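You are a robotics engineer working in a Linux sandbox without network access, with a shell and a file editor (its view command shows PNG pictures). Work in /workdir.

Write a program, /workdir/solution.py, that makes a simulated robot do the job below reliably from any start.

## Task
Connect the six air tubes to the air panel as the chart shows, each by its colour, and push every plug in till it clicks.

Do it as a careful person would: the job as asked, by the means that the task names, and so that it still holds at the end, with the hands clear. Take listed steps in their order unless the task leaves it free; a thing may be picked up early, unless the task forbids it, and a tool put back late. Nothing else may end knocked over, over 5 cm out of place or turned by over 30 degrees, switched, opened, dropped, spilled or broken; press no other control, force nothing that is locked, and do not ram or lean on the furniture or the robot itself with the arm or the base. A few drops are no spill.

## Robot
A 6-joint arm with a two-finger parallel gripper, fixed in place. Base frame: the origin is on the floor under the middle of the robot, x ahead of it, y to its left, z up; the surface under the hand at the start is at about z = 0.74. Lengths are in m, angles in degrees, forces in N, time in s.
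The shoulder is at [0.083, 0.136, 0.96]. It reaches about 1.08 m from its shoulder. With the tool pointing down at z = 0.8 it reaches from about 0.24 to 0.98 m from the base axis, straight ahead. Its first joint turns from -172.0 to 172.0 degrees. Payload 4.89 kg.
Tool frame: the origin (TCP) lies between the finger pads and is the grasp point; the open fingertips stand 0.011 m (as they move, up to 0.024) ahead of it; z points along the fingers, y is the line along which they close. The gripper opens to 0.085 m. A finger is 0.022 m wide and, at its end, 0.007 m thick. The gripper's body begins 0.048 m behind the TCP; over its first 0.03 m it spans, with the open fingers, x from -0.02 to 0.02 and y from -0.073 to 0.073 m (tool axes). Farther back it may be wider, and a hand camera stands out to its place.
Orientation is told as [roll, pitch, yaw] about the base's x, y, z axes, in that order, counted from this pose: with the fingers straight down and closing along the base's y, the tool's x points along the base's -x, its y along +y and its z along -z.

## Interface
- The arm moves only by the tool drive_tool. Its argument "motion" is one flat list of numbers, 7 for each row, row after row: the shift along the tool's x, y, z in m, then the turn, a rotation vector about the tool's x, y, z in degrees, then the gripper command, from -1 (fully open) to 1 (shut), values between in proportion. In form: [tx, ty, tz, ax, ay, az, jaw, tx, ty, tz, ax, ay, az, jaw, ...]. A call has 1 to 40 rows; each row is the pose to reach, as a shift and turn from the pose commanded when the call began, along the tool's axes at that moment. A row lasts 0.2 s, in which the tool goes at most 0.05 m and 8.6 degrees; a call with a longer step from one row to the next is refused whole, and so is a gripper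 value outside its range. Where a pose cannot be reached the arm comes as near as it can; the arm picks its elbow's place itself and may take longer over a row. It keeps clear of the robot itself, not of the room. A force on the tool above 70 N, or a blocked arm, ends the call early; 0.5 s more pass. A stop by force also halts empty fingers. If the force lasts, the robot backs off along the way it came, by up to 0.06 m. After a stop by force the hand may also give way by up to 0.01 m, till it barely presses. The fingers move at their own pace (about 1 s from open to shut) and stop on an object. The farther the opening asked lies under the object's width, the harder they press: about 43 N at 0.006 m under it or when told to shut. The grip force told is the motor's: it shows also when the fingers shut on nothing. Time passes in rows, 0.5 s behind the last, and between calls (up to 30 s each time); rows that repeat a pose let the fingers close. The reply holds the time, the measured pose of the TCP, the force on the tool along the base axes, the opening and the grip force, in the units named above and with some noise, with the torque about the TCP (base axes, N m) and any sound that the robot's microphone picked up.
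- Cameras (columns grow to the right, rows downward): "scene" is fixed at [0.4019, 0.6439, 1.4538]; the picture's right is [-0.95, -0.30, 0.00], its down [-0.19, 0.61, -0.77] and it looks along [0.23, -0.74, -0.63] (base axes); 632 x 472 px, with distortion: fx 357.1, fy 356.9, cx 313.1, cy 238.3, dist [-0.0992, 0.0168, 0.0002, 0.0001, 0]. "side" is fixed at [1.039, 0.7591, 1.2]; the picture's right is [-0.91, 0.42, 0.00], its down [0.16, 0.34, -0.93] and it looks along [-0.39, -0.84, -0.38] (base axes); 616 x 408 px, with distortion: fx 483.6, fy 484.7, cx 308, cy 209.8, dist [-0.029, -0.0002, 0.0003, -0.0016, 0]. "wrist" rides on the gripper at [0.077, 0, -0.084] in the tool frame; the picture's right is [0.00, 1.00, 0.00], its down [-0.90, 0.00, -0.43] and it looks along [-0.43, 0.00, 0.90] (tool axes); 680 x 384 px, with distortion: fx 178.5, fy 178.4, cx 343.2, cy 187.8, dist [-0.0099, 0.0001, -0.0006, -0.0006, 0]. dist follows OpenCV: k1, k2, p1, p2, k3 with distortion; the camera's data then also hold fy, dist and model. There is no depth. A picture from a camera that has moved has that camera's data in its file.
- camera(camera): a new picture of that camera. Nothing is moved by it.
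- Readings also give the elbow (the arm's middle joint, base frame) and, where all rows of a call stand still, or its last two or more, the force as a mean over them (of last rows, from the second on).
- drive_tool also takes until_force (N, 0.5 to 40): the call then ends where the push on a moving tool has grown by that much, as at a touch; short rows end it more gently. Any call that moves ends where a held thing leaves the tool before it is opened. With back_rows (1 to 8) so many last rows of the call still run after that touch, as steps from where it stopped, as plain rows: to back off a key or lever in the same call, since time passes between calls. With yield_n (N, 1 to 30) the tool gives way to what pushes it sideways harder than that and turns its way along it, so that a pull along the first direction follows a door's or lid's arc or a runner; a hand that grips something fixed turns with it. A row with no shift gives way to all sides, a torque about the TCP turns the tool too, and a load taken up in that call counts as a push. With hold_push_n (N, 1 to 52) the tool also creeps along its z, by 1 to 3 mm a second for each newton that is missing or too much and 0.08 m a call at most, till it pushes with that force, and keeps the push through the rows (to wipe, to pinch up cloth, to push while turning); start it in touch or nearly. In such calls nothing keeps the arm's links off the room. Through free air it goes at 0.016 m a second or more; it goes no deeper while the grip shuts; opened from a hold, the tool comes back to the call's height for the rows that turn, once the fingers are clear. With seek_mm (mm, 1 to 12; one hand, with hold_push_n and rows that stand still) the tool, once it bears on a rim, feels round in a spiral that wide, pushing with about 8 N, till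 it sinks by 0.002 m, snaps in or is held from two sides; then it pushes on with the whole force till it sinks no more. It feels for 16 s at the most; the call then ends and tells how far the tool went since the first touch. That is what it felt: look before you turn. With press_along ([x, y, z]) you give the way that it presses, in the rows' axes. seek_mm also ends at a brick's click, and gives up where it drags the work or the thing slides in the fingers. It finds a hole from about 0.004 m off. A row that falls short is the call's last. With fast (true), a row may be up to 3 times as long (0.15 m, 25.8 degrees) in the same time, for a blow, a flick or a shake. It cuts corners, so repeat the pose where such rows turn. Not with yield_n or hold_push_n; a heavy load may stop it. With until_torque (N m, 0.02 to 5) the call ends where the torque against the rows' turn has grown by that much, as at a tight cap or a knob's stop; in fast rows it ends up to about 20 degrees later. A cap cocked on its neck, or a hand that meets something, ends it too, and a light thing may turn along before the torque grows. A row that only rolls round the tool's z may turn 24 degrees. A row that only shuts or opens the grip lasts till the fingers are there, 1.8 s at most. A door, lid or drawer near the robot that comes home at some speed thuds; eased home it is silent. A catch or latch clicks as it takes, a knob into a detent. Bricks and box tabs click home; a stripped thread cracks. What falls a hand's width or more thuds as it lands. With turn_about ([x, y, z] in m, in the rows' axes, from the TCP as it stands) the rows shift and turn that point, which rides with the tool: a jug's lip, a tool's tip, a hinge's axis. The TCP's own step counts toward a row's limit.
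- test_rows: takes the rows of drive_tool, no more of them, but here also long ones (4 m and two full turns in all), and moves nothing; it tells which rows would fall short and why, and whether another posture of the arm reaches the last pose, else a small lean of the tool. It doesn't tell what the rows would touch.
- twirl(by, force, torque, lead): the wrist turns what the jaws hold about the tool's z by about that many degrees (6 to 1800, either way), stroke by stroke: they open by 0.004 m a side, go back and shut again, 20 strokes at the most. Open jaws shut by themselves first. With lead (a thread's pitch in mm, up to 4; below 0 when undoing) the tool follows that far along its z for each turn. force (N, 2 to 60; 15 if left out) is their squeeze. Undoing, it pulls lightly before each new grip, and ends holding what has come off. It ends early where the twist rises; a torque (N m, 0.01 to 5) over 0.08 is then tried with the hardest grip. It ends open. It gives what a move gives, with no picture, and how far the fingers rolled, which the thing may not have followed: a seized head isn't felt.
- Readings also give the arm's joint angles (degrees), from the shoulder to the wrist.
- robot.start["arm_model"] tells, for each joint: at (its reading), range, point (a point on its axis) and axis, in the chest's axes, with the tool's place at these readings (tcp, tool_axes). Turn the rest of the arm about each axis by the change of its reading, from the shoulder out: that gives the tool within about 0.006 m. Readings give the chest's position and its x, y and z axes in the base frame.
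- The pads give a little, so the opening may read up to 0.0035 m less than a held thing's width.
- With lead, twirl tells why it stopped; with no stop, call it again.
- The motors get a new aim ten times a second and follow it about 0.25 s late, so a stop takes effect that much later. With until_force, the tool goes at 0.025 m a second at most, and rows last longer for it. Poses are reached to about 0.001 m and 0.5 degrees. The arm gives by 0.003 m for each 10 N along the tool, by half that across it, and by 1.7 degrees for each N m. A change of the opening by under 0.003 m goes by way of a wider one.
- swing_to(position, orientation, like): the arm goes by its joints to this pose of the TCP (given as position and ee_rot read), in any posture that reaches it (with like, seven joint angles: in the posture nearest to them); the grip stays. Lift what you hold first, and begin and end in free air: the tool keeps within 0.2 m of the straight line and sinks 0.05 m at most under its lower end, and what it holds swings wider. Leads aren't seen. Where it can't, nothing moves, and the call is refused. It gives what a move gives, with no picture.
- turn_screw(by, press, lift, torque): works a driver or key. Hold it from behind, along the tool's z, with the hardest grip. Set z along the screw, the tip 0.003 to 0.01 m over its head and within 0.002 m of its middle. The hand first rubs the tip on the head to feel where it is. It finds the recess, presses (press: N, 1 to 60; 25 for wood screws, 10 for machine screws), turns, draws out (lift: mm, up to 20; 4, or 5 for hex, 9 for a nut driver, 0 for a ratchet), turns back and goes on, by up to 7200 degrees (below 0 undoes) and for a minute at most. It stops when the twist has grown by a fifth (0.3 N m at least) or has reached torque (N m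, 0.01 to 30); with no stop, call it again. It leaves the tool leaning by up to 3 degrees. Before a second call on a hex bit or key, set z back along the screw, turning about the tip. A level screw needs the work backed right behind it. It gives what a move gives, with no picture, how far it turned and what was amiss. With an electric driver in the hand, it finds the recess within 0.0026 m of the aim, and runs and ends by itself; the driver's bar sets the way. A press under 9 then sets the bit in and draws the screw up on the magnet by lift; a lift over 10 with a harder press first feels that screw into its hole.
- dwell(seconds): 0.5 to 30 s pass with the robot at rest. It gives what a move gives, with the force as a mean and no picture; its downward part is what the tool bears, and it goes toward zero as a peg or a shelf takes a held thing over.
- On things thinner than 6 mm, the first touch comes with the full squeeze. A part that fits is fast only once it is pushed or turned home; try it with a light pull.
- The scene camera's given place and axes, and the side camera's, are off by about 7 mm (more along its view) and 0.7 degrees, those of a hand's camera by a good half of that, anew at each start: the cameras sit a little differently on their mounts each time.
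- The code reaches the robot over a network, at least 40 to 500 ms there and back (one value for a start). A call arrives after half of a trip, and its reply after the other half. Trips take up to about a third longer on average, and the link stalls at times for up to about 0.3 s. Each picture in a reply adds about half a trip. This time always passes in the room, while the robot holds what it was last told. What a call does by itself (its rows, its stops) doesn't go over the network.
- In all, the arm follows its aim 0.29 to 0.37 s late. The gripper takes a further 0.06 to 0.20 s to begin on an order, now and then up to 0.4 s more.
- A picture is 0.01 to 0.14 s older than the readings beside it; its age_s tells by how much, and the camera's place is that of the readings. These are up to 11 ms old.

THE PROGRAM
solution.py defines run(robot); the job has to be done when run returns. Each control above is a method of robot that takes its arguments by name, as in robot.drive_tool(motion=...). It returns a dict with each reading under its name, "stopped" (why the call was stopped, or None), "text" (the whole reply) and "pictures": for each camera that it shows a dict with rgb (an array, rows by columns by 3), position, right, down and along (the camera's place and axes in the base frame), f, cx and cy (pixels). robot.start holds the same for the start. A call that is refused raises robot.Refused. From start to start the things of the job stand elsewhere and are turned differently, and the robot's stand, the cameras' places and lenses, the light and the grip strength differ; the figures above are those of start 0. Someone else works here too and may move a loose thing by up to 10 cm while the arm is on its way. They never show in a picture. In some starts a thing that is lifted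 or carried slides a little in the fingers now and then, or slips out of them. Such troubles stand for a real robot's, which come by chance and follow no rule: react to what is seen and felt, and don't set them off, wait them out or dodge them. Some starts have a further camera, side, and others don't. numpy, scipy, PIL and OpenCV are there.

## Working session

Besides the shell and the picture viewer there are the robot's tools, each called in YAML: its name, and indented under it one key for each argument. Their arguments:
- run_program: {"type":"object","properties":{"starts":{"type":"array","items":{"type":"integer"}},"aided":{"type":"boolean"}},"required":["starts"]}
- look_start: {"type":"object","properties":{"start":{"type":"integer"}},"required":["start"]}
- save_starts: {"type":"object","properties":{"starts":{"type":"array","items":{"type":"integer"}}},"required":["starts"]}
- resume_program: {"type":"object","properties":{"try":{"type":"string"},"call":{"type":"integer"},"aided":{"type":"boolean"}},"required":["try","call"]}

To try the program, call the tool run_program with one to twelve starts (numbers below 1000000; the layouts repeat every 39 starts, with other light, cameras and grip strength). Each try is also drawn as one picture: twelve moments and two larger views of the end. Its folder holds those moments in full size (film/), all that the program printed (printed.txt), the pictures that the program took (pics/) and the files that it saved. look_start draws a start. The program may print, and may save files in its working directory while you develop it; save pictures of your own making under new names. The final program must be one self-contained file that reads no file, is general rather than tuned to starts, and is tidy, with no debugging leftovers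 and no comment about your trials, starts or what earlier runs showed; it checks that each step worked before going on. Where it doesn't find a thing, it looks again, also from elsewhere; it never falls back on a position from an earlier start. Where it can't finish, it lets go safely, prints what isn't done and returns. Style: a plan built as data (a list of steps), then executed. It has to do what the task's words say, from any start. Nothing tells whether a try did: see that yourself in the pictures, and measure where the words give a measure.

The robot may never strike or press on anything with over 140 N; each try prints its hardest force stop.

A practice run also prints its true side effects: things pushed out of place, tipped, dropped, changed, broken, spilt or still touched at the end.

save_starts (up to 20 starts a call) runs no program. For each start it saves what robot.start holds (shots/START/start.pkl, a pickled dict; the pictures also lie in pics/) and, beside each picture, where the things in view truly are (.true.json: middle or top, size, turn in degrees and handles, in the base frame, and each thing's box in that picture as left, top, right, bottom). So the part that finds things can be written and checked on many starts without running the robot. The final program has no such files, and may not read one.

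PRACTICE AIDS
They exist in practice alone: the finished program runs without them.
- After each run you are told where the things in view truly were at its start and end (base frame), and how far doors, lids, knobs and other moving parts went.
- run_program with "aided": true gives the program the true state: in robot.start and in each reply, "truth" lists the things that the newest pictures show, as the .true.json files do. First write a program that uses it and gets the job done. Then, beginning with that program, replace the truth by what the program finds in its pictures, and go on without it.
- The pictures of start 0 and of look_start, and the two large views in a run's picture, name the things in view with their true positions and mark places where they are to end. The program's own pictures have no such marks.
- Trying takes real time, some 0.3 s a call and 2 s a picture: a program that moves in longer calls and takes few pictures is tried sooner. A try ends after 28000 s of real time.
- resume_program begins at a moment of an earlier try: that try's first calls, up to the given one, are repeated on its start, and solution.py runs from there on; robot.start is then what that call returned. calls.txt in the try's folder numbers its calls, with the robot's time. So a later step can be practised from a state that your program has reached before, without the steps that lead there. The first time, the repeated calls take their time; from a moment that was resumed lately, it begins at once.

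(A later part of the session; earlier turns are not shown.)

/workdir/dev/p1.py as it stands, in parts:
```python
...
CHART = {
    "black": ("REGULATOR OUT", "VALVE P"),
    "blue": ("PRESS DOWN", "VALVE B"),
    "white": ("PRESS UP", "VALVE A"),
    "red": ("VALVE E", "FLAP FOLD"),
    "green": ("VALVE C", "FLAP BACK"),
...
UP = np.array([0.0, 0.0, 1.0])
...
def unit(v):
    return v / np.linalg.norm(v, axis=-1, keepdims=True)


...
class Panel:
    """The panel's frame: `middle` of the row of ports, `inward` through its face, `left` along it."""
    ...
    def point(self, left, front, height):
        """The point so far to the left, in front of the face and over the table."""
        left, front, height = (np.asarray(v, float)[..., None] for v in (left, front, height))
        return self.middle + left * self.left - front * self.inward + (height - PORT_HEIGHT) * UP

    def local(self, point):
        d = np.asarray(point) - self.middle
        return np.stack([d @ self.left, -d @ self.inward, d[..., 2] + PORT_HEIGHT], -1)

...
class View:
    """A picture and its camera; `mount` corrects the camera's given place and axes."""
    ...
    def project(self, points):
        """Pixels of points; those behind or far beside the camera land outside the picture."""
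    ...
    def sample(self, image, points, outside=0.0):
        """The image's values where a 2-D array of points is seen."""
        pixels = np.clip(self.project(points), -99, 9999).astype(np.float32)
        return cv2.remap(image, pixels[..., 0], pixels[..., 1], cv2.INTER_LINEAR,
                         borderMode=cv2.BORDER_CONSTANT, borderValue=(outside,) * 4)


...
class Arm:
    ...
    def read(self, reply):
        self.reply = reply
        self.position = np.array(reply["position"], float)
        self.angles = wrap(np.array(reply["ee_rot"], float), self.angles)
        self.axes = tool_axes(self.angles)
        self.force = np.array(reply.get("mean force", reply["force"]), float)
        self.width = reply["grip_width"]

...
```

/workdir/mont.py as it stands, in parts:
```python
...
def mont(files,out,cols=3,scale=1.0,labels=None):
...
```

View /workdir/view/a.png

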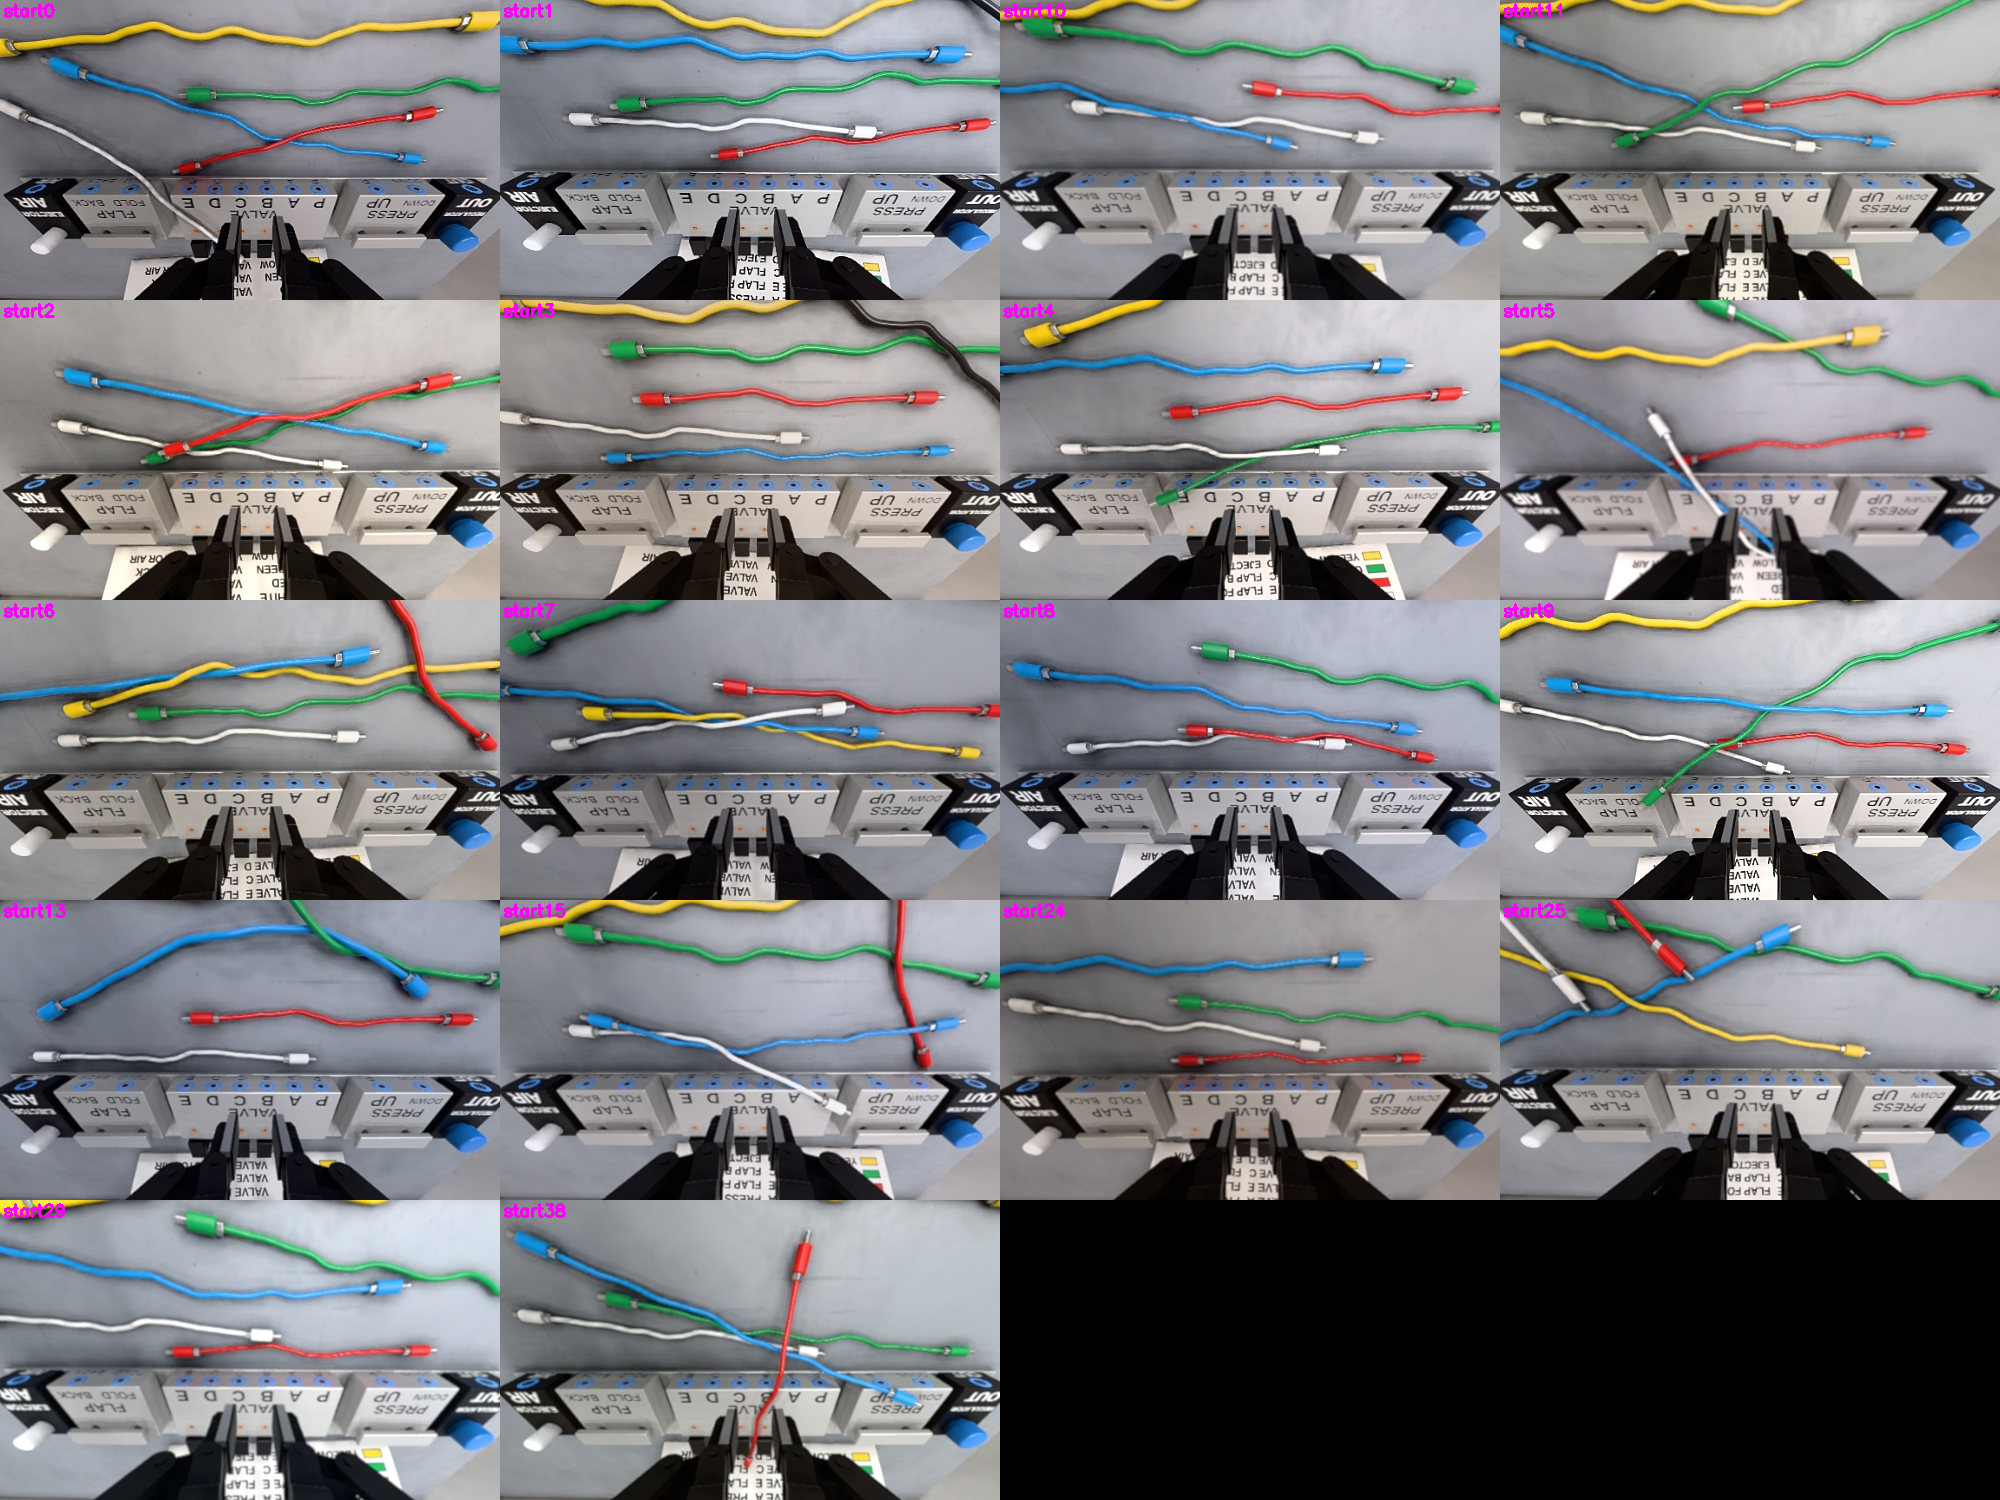

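```bash
cd /workdir; cat > dev/data.py <<'E'
import glob,pickle,json,re,numpy as np
def surveys():
    for f in sorted(glob.glob('runs/00[78]*/survey.pkl')):
        s=int(re.search(r'start(\d+)',f).group(1)); d=pickle.load(open(f,'rb'))
        T={}
        for g in glob.glob(f'shots/{s%39}/pics/*.true.json'):
            for t in json.load(open(g))['things']:
                if 'plug' in t['name']: T[(t['name'],tuple(t['centre']))]=t
        yield s,d,list(T.values())
E
cat > dev/t4.py <<'E'
import sys; sys.path.insert(0,'dev')
from p1 import *; from data import *
from collections import defaultdict
C=defaultdict(list); TB=[]
for s,d,T in surveys():
    P=Panel(d['middle'],d['yaw'])
    for pic in d['views']:
        v=View(pic,d['mount']); im=v.rgb.astype(np.float32)
        l,f=np.meshgrid(np.arange(-.4,.4,.01),np.arange(.02,.22,.01))
        t=v.sample(im,P.point(l,f,0),np.nan).reshape(-1,3); t=t[np.isfinite(t[:,0])]; tb=np.median(t,0); TB.append(np.r_[tb,np.percentile(t[:,1]/tb[1],[10,90])])
        for t in T:
            q=v.project(np.array(t['centre']))
            if 20<q[0]<660 and 10<q[1]<205 and abs(t['centre'][2]-0.747)<0.003:
                C[t['name']].append(v.sample(im,np.array(t['centre'])[None,None])[0,0]/tb)
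print(np.percentile(TB,[0,10,50,90,100],axis=0).round(2))
for k,c in C.items(): print(k,np.percentile(c,[5,50,95],axis=0).round(2).tolist())
E
python3 dev/t4.py
```

```text
[[110.42 110.03 115.96   0.55   1.07]
 [124.22 124.53 128.67   0.6    1.18]
 [144.75 147.13 149.33   0.69   1.28]
 [165.48 164.97 170.86   0.78   1.35]
 [191.11 186.5  183.26   0.84   1.46]]
blue plug [[0.09, 0.91, 1.34], [0.3, 1.07, 1.51], [0.64, 1.28, 1.77]]
white plug [[1.41, 1.42, 1.37], [1.61, 1.58, 1.52], [1.8, 1.76, 1.69]]
red plug [[1.17, 0.16, 0.16], [1.58, 0.5, 0.49], [1.84, 0.74, 0.72]]
green plug [[0.12, 0.96, 0.46], [0.38, 1.22, 0.69], [0.72, 1.49, 0.92]]
black plug [[0.2, 0.17, 0.17], [0.44, 0.42, 0.42], [0.8, 0.79, 0.81]]
```

save_starts:
  starts: [100,101,102,103,104,105,106,107,108,109,110,111,112,113,114,115,116,117,118,119]

```text
shots/100: start.pkl, pics/000_scene.true.json, pics/000_wrist.true.json, pics/000_side.true.json
shots/101: start.pkl, pics/000_scene.true.json, pics/000_wrist.true.json, pics/000_side.true.json
shots/102: start.pkl, pics/000_scene.true.json, pics/000_wrist.true.json, pics/000_side.true.json
shots/103: start.pkl, pics/000_scene.true.json, pics/000_wrist.true.json, pics/000_side.true.json
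shots/104: start.pkl, pics/000_scene.true.json, pics/000_wrist.true.json, pics/000_side.true.json
shots/105: start.pkl, pics/000_scene.true.json, pics/000_wrist.true.json, pics/000_side.true.json
shots/106: start.pkl, pics/000_scene.true.json, pics/000_wrist.true.json, pics/000_side.true.json
shots/107: start.pkl, pics/000_scene.true.json, pics/000_wrist.true.json, pics/000_side.true.json
shots/108: start.pkl, pics/000_scene.true.json, pics/000_wrist.true.json, pics/000_side.true.json
shots/109: start.pkl, pics/000_scene.true.json, pics/000_wrist.true.json, pics/000_side.true.json
shots/110: start.pkl, pics/000_scene.true.json, pics/000_wrist.true.json, pics/000_side.true.json
shots/111: start.pkl, pics/000_scene.true.json, pics/000_wrist.true.json, pics/000_side.true.json
shots/112: start.pkl, pics/000_scene.true.json, pics/000_wrist.true.json, pics/000_side.true.json
shots/113: start.pkl, pics/000_scene.true.json, pics/000_wrist.true.json, pics/000_side.true.json
shots/114: start.pkl, pics/000_scene.true.json, pics/000_wrist.true.json, pics/000_side.true.json
shots/115: start.pkl, pics/000_scene.true.json, pics/000_wrist.true.json, pics/000_side.true.json
shots/116: start.pkl, pics/000_scene.true.json, pics/000_wrist.true.json, pics/000_side.true.json
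shots/117: start.pkl, pics/000_scene.true.json, pics/000_wrist.true.json, pics/000_side.true.json
shots/118: start.pkl, pics/000_scene.true.json, pics/000_wrist.true.json, pics/000_side.true.json
shots/119: start.pkl, pics/000_scene.true.json, pics/000_wrist.true.json, pics/000_side.true.json
```

```bash
cd /workdir; python3 -c "
import pickle,glob,numpy as np,cv2
o=[]
for f in glob.glob('shots/*/start.pkl'):
    d=pickle.load(open(f,'rb')); im=d['pictures']['wrist']['rgb']; m=np.median(im[:200].reshape(-1,3),0)
    g=cv2.cvtColor(im,cv2.COLOR_RGB2GRAY).astype(np.float32)
    o.append((int(f.split('/')[1]),int(m[1]),round(float(m[0]/m[1]),2),round(float(m[2]/m[1]),2),round(float((im.min(2)>250).mean()),2),round(float(np.percentile(abs(cv2.Laplacian(g,-1)),99.5))),len(d['pictures']),d['pictures']['wrist']['f']))
for k in (1,2,3,4,5,6,7): 
    o.sort(key=lambda x:x[k]); print(k,[(x[0],x[k]) for x in o[:4]],[(x[0],x[k]) for x in o[-4:]])
"
```

```text
1 [(118, 103), (100, 105), (7, 110), (0, 113)] [(9, 161), (5, 163), (8, 168), (17, 168)]
2 [(109, 0.95), (107, 0.98), (21, 0.98), (37, 0.98)] [(36, 1.1), (117, 1.11), (110, 1.13), (104, 1.28)]
3 [(104, 0.89), (116, 0.91), (117, 0.92), (113, 0.93)] [(28, 1.06), (109, 1.08), (13, 1.08), (19, 1.08)]
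4 [(104, 0.0), (116, 0.0), (117, 0.0), (113, 0.0)] [(19, 0.02), (9, 0.06), (8, 0.06), (5, 0.08)]
5 [(116, 41), (22, 41), (114, 44), (118, 44)] [(17, 223), (0, 236), (1, 245), (9, 311)]
6 [(116, 3), (22, 3), (114, 3), (118, 3)] [(17, 3), (0, 3), (1, 3), (9, 3)]
7 [(116, 178.5), (22, 178.5), (114, 178.5), (118, 178.5)] [(17, 178.5), (0, 178.5), (1, 178.5), (9, 178.5)]
```

```bash
cd /workdir; cat > dev/p2.py <<'E'


# ---------------------------------------------------------------- finding the plugs

COLOURS = list(CHART)
SLEEVE_RADIUS, SLEEVE_HALF, TIP_END, NUT_END = 0.007, 0.013, 0.025, 0.019
LOOK_OPENING = 0.024

# A plug: the middle of its sleeve, the way its tip points and how well it fits the pictures.
Plug = namedtuple("Plug", "colour centre axis fit")


def ramp(value, low, high):
    return np.clip((value - low) / (high - low), 0, 1)


class Sight:
    """A hand camera's picture as maps: how much each pixel is of each tube's colour."""

    def __init__(self, view, panel, tool_position, tool_axes_now):
        self.view = view
        image = view.rgb.astype(np.float32)
        outline = [(x, side * y, z) for side in (1, -1)
                   for x, y, z in ((0.013, 0.022, 0.027), (0.016, 0.075, -0.03), (0.02, 0.09, -0.07))]
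        corners = view.project(tool_position + np.array(outline) @ tool_axes_now.T)
        self.open = np.ones(image.shape[:2], np.float32)
        cv2.fillConvexPoly(self.open, cv2.convexHull(corners.astype(np.int32)), 0)
        left, front = np.meshgrid(np.arange(-0.4, 0.4, 0.005), np.arange(0.02, 0.23, 0.005))
        table = view.sample(np.dstack([image, self.open]), panel.point(left, front, 0)).reshape(-1, 4)
        table = table[table[:, 3] > 0.99, :3]
        image /= np.median(table if len(table) > 50 else image.reshape(-1, 3), axis=0) + 1
        r, g, b = np.moveaxis(image, -1, 0)
        most, least = image.max(-1), image.min(-1)
        ground = cv2.medianBlur(np.uint8(np.clip(g, 0.6, 1.3) * 100), 41).astype(np.float32) / 100
        matt = cv2.morphologyEx(most, cv2.MORPH_OPEN, np.ones((3, 3)))
        maps = {
            "red": ramp((r - np.maximum(g, b)) / (most + 0.3), 0.12, 0.38),
            "green": ramp((g - np.maximum(r, b)) / (most + 0.3), 0.06, 0.24),
            "blue": ramp(np.minimum(b - r, 4 * (b - g)) / (most + 0.3), 0.15, 0.45),
            "yellow": ramp(np.minimum(np.minimum(r, g) - b, 3 * (g - 0.55 * r)) / (most + 0.3), 0.12, 0.36),
            "white": ramp(least / ground, 1.05, 1.35) * ramp(least / (most + 0.01), 0.7, 0.82),
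            "black": ramp(matt / ground, 0.6, 0.35) * ramp(most - least, 0.3, 0.15),
        }
        self.maps = np.dstack([maps[colour] * self.open for colour in COLOURS]).astype(np.float32)
        self.layers = {colour: np.dstack([self.maps[..., k], np.delete(self.maps, k, -1).max(-1), self.open])
                       for k, colour in enumerate(COLOURS)}


def plug_pattern():
    """Spots on and round a plug's outline: along, across (mm), the radius that lengthens them
    in a slanting view, and a weight that is positive where the plug's colour has to be."""
    spots = [(s, t, 0, 1.0) for s in (-10, -3.5, 3.5, 10) for t in (-6, -4, 0, 4, 6)]
    spots += [(s, t, 0, -1.0) for s in (-10, -3.5, 3.5, 10) for t in (-10, -8, 8, 10)]
    for end in (-1, 1):
        spots += [(12 * end, t, 5.4 * end, 1.0) for t in (-4.5, 4.5)]
        spots += [(s * end, t, 5.4 * end, -1.0) for s in (14, 16) for t in (-4.5, 4.5)]
    spots += [(s, 0, 7, -1.0) for s in (16, 21)] + [(s, 0, 3, -2.0) for s in (30, 35, 40)] + [(-16, 0, -6, -1.0)]
    spots += [(-s, t, -5, 1.2) for s in (22, 27, 32) for t in (-1.5, 1.5)]
    spots += [(-s, t, -5, -0.7) for s in (22, 27, 32) for t in (-6, 6)]
    along, across, bulge, weight = np.array(spots).T
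    weight = np.where(weight > 0, weight / weight[weight > 0].sum(), weight / -weight[weight < 0].sum())
    return along / 1000, across / 1000, bulge / 1000, weight


PLUG_PATTERN = plug_pattern()


def plug_fit(sights, colour, centres, axes):
    """How well plugs at these places fit the pictures (1 at best, 0 for nothing there)."""
    along, across, bulge, weight = PLUG_PATTERN
    total, trust, count = (np.zeros(len(centres)) for _ in range(3))
    for sight in sights:
        ray = centres - sight.view.origin
        distance = np.linalg.norm(ray, axis=1)
        side = np.cross(axes, ray / distance[:, None])
        sine = np.maximum(np.linalg.norm(side, axis=1), 0.2)
        stretch = along + bulge * np.sqrt(np.maximum(1 / sine ** 2 - 1, 0))[:, None]
        points = centres[:, None] + stretch[..., None] * axes[:, None] + across[:, None] * (side / sine[:, None])[:, None]
        own, other, seen = np.moveaxis(sight.view.sample(sight.layers[colour], points), -1, 0)
        own = own + 0.35 * other * (1 - own) * (weight > 0)
        visible = ramp(seen.mean(1), 0.85, 1.0) * ramp(sine, 0.35, 0.55)
        share = visible * (sine / distance) ** 2
        total, trust, count = total + share * (own @ weight), trust + share, count + visible
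    return total / (trust + 1e-9) * ramp(count, 0, min(1.5, len(sights)))


def refine_plug(sights, panel, plug, reach=0.004, swing=0.25):
    """The best fitting plug near this one. It can't be in the table and is likelier to lie flat on it."""
    random = np.random.default_rng(0)
    centre, axis = plug.centre, plug.axis
    for scale in 0.72 ** np.arange(9):
        centres = centre + reach * scale * random.normal(size=(160, 3))
        axes = unit(axis + swing * scale * random.normal(size=(160, 3)))
        centres[0], axes[0] = centre, axis
        lift = centres[:, 2] - panel.table_z - SLEEVE_RADIUS
        afloat = np.minimum(np.hypot(lift / 0.006, axes[:, 2] / 0.25), 1)
        value = plug_fit(sights, plug.colour, centres, axes) - 0.02 * afloat
        best = np.argsort(-value)[:10]
        centre, axis = centres[best].mean(0), unit(axes[best].mean(0))
    return Plug(plug.colour, centre, axis, plug_fit(sights, plug.colour, centre[None], axis[None])[0])


def thick_spots(sights, panel, colour):
    """Points in space where all pictures show a patch of this colour as thick as a sleeve."""
    heights = panel.table_z + np.r_[np.arange(-0.17, 0.0, 0.005), np.arange(0.001, 0.1, 0.003)]
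    thickness, lines = [], []
    for sight in sights:
        view, mask = sight.view, np.uint8(sight.layers[colour][..., 0] > 0.45)
        radius = cv2.distanceTransform(mask, cv2.DIST_L2, cv2.DIST_MASK_PRECISE)
        thickness.append(np.dstack([radius, sight.open]))
        smooth = cv2.GaussianBlur(radius, (0, 0), 1.5)
        rows, columns = np.nonzero((smooth == cv2.dilate(smooth, np.ones((7, 7)))) & (radius >= 2))
        if len(rows):
            rays = view.rays(np.c_[columns, rows])
            rays = rays[rays[:, 2] < -0.25]
            lines.append(view.origin + rays[:, None] * ((heights - view.origin[2]) / rays[:, 2:])[..., None])
    points = np.concatenate(lines) if lines else []
    if not len(points):
        return []
    total, count = np.zeros(points.shape[:2]), np.zeros(points.shape[:2])
    for sight, image in zip(sights, thickness):
        radius, seen = np.moveaxis(sight.view.sample(image, points), -1, 0)
        radius = radius * ((points - sight.view.origin) @ sight.view.axes[:, 2]) / sight.view.focal[0]
        total += ramp(radius, 0.002, 0.0065) * (radius < 0.013) * (seen > 0.99)
        count += seen > 0.99
    left, front, height = np.moveaxis(panel.local(points), -1, 0)
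    possible = (count >= 2) & (abs(left) < 0.65) & (front < 0.45) & ((height > 0) | (front > 0.2))
    possible &= (front > 0.005) | (abs(left) > 0.36)
    value = possible * (total / (count + 0.5) + 0.1 * (abs(height - SLEEVE_RADIUS) < 0.005))
    points, value = points[np.arange(len(points)), value.argmax(1)], value.max(1)
    spots = []
    for k in np.argsort(-value):
        if value[k] > 0.4 and all(np.linalg.norm(points[k] - spot) > 0.012 for spot in spots):
            spots.append(points[k])
    return spots[:12]


def find_plugs(sights, panel, colour):
    """The plugs of this colour that are seen before the panel, the best first."""
    yaw, pitch = (np.radians(a).ravel() for a in np.meshgrid(np.arange(0, 360, 12), (-75, -55, -36, -18, 0, 18, 36)))
    ways = np.c_[np.cos(yaw) * np.cos(pitch), np.sin(yaw) * np.cos(pitch), np.sin(pitch)]
    found = []
    for spot in thick_spots(sights, panel, colour):
        centres = np.concatenate([spot + slide * ways for slide in (-0.005, 0, 0.005)])
        axes = np.tile(ways, (3, 1))
        value = plug_fit(sights, colour, centres, axes) - 0.05 * abs(axes[:, 2])
        best = value.argmax()
        if value[best] > 0.3:
            found.append(refine_plug(sights, panel, Plug(colour, centres[best], axes[best], 0)))
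    plugs = []
    for plug in sorted(found, key=lambda plug: -plug.fit):
        if all(np.linalg.norm(plug.centre - other.centre) > 0.018 for other in plugs):
            plugs.append(plug)
    return plugs
E
cat > dev/mk.py <<'E'
open('dev/m.py','w').write(open('dev/p1.py').read()+open('dev/p2.py').read())
E
cat >> dev/data.py <<'E'
def toolpose(pic):
    A=np.array([pic[k] for k in ('right','down','along')],float).T
    At=np.array([[0,1,0],[-0.903,0,-0.4296],[-0.4296,0,0.903]]).T
    R=A@At.T
    return np.array(pic['position'])-R@np.array([0.0772,0,-0.0838]),R
E
cat > dev/t5.py <<'E'
import sys,time; sys.path.insert(0,'dev')
from m import *; from data import *
E=[]
for s,d,T in surveys():
    P=Panel(d['middle'],d['yaw']); t0=time.time()
    S=[Sight(View(p,d['mount']),P,*toolpose(p)) for p in d['views']]
    out=[]
    for c in COLOURS:
        pl=find_plugs(S,P,c); tt=[t for t in T if t['name']==c+' plug']; o=[]
        for k,p in enumerate(pl[:3]):
            e=[(np.array(t['centre'])-p.centre-0.003*p.axis,t) for t in tt]
            e=min(e,key=lambda x:np.linalg.norm(x[0])) if e else None
            if e and np.linalg.norm(e[0])<0.012:
                tl=abs(np.degrees(np.arcsin(p.axis[2])))-abs(e[1]['tilt']-90)
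                E.append([COLOURS.index(c),e[0]@p.axis*1000,e[0]@np.cross(UP,p.axis)*1000,e[0][2]*1000,tl,p.fit]); o.append('%.2f'%p.fit+('(%.0fmm %.0f°)'%(np.linalg.norm(e[0])*1000,tl) if np.linalg.norm(e[0])>0.0025 or abs(tl)>6 else ''))
            else: o.append('%.2f'%p.fit+('X' if tt else ''))
        out.append(c[:3]+' '+' '.join(o))
    print(s,' | '.join(out),'%.1fs'%(time.time()-t0))
E=np.array(E)
for k in range(5): print(COLOURS[k],np.median(E[E[:,0]==k],0).round(1),E[E[:,0]==k].std(0).round(1))
E
python3 dev/mk.py; python3 dev/t5.py
```

```text
0 bla 0.90 0.84X 0.83(2mm 43°) | blu 0.87(4mm 4°) 0.86 0.62X | whi 0.80(3mm 27°) 0.62X 0.52X | red 0.86(3mm 31°) 0.84(2mm 34°) 0.49X | gre 0.91 0.89(3mm 2°) 0.47X | yel 0.88 0.88 0.45 3.7s
1 bla 0.85 0.81(6mm 2°) 0.57X | blu 0.90 0.87 0.60X | whi 0.80(3mm 4°) 0.79(2mm 53°) 0.64X | red 0.89(1mm 13°) 0.87 0.53X | gre 0.93 0.86 0.47X | yel 0.88 0.86 0.52 3.4s
10 bla 0.53X 0.49X 0.47X | blu 0.85(4mm 22°) 0.83 0.53X | whi 0.79 0.72 0.56X | red 0.88 0.86 0.49X | gre 0.88 0.87 0.50X | yel 0.84 0.79 0.64 3.4s
11 bla 0.79(4mm 14°) 0.73X 0.72 | blu 0.88 0.87(1mm 12°) 0.54X | whi 0.78 0.75(4mm 4°) 0.44X | red 0.91 0.86 0.48X | gre 0.86(2mm 19°) 0.84(1mm 18°) 0.48X | yel 0.87 0.75 0.67 3.4s
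2 bla 0.78(5mm 20°) 0.56X 0.56X | blu 0.88 0.84 0.54X | whi 0.80(3mm 3°) 0.64 0.47X | red 0.86 0.84 0.57X | gre 0.89 0.73(4mm 22°) 0.57X | yel 0.88 0.85 0.73 3.4s
3 bla 0.80(3mm -0°) 0.75(1mm 6°) 0.58X | blu 0.91(2mm 15°) 0.90(1mm 10°) 0.47X | whi 0.83 0.73(1mm 9°) 0.60X | red 0.85 0.84 0.47X | gre 0.92 0.85 0.47X | yel 0.79 0.66 0.46 3.4s
4 bla 0.82 0.79(3mm 2°) 0.71X | blu 0.94(0mm 9°) 0.86 0.47X | whi 0.81(1mm 7°) 0.79 0.57X | red 0.89 0.88 0.51X | gre 0.89 0.77X 0.60X | yel 0.90 0.86 0.52 3.5s
5 bla 0.69(6mm 34°) 0.61X 0.55X | blu 0.87 0.65X 0.60X | whi 0.59(4mm -24°) 0.59X 0.57X | red 0.90(2mm 13°) 0.67(4mm 13°) 0.47X | gre 0.86(4mm 3°) 0.83 0.53X | yel 0.88 0.77 0.50 3.6s
6 bla 0.86(1mm 9°) 0.81 0.75X | blu 0.92 0.86 0.49X | whi 0.84 0.81 0.60X | red 0.90 0.84 0.55X | gre 0.92 0.87(3mm 1°) 0.47X | yel 0.90 0.82 0.58 3.8s
7 bla 0.75 0.74(8mm 40°) 0.56X | blu 0.90(1mm 27°) 0.86(2mm 17°) 0.55X | whi 0.84 0.80 0.57X | red 0.89(1mm 6°) 0.88 0.50X | gre 0.89(2mm 30°) 0.88 0.48X | yel 0.87 0.85 0.60 3.8s
8 bla 0.41X | blu 0.89(0mm 8°) 0.88 0.65X | whi 0.83 0.75 0.51X | red 0.86 0.84 0.52X | gre 0.91 0.87(3mm 0°) 0.44X | yel 0.92 0.84 0.65 3.2s
9 bla 0.89(3mm 6°) 0.85(3mm 29°) 0.68X | blu 0.88 0.87 0.54X | whi 0.87 0.67(4mm 4°) 0.60X | red 0.88(2mm 6°) 0.49X 0.49X | gre 0.87 0.78(3mm 10°) 0.45X | yel 0.89 0.83 0.49 3.6s
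13 bla 0.69(4mm 23°) 0.53X 0.51X | blu 0.88(1mm 14°) 0.82 0.66X | whi 0.78 0.70 0.47X | red 0.87(1mm 10°) 0.86 0.49X | gre 0.90 0.88 0.53X | yel 0.89 0.82 0.55 3.5s
15 bla 0.73(8mm 37°) 0.65(2mm 7°) 0.60X | blu 0.87(1mm 38°) 0.83(1mm 18°) 0.64X | whi 0.78 0.52X 0.49X | red 0.87 0.86 0.54X | gre 0.90 0.85 0.47X | yel 0.89 0.84 0.54 3.7s
24 bla 0.69 0.68(2mm 6°) 0.59X | blu 0.92 0.85 0.61X | whi 0.81 0.79(4mm 4°) 0.53X | red 0.84(4mm 6°) 0.79 0.50X | gre 0.87 0.86 0.47X | yel 0.86 0.82 0.75 3.7s
25 bla 0.72(2mm 6°) 0.57X 0.55X | blu 0.90 0.84(3mm 5°) 0.64X | whi 0.75 0.56X 0.47X | red 0.86 0.74(3mm -14°) 0.55X | gre 0.92 0.79 0.41X | yel 0.86 0.83 0.47 3.3s
29 bla 0.62 0.51X 0.51X | blu 0.86 0.78 0.49X | whi 0.85 0.81 0.47X | red 0.88(4mm 11°) 0.82 0.49X | gre 0.89 0.86(3mm 1°) 0.48X | yel 0.86 0.85 0.47 3.5s
38 bla 0.57X 0.52X 0.50X | blu 0.86 0.56X 0.53X | whi 0.84 0.69(4mm 12°) 0.46X | red 0.81(2mm -10°) 0.47X 0.43X | gre 0.88(4mm 6°) 0.82 0.53X | yel 0.87 0.82 0.64 3.3s
black [ 0.  -0.8 -0.1  1.9  6.2  0.8] [ 0.   1.6  0.5  1.7 13.7  0.1]
blue [ 1.  -0.4 -0.1  0.3  1.7  0.9] [0.  0.9 0.8 0.9 9.1 0. ]
white [ 2.  -0.2 -0.2 -0.7  3.2  0.8] [ 0.   1.2  0.8  1.3 11.   0.1]
red [ 3.  -0.6 -0.1 -0.5  2.1  0.9] [0.  0.8 1.  1.2 8.9 0. ]
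green [ 4.  -0.4  0.1  0.2  1.7  0.9] [0.  1.1 1.  1.  6.9 0. ]
```

```bash
cd /workdir; cat > dev/t6.py <<'E'
import sys,time; sys.path.insert(0,'dev'); sys.path.insert(0,'.')
from m import *; from data import *; from mont import mont
PAL=np.array([[255,0,255],[255,100,0],[255,255,255],[0,0,255],[0,200,0],[0,255,255]],np.float32)
ims=[]
for s,d,T in surveys():
    if s not in (8,38,5): continue
    P=Panel(d['middle'],d['yaw'])
    for i in ((4,3) if s!=5 else (1,4)):
        p=d['views'][i]; S=Sight(View(p,d['mount']),P,*toolpose(p))
        ims.append(np.vstack([p['rgb'][:290,:,::-1],np.uint8(np.clip(S.maps@PAL+(1-S.open[...,None])*60,0,255))[:290]]))
mont(ims,'view/a.png',cols=3)
E
python3 dev/t6.py
```

```text
(no output)
```

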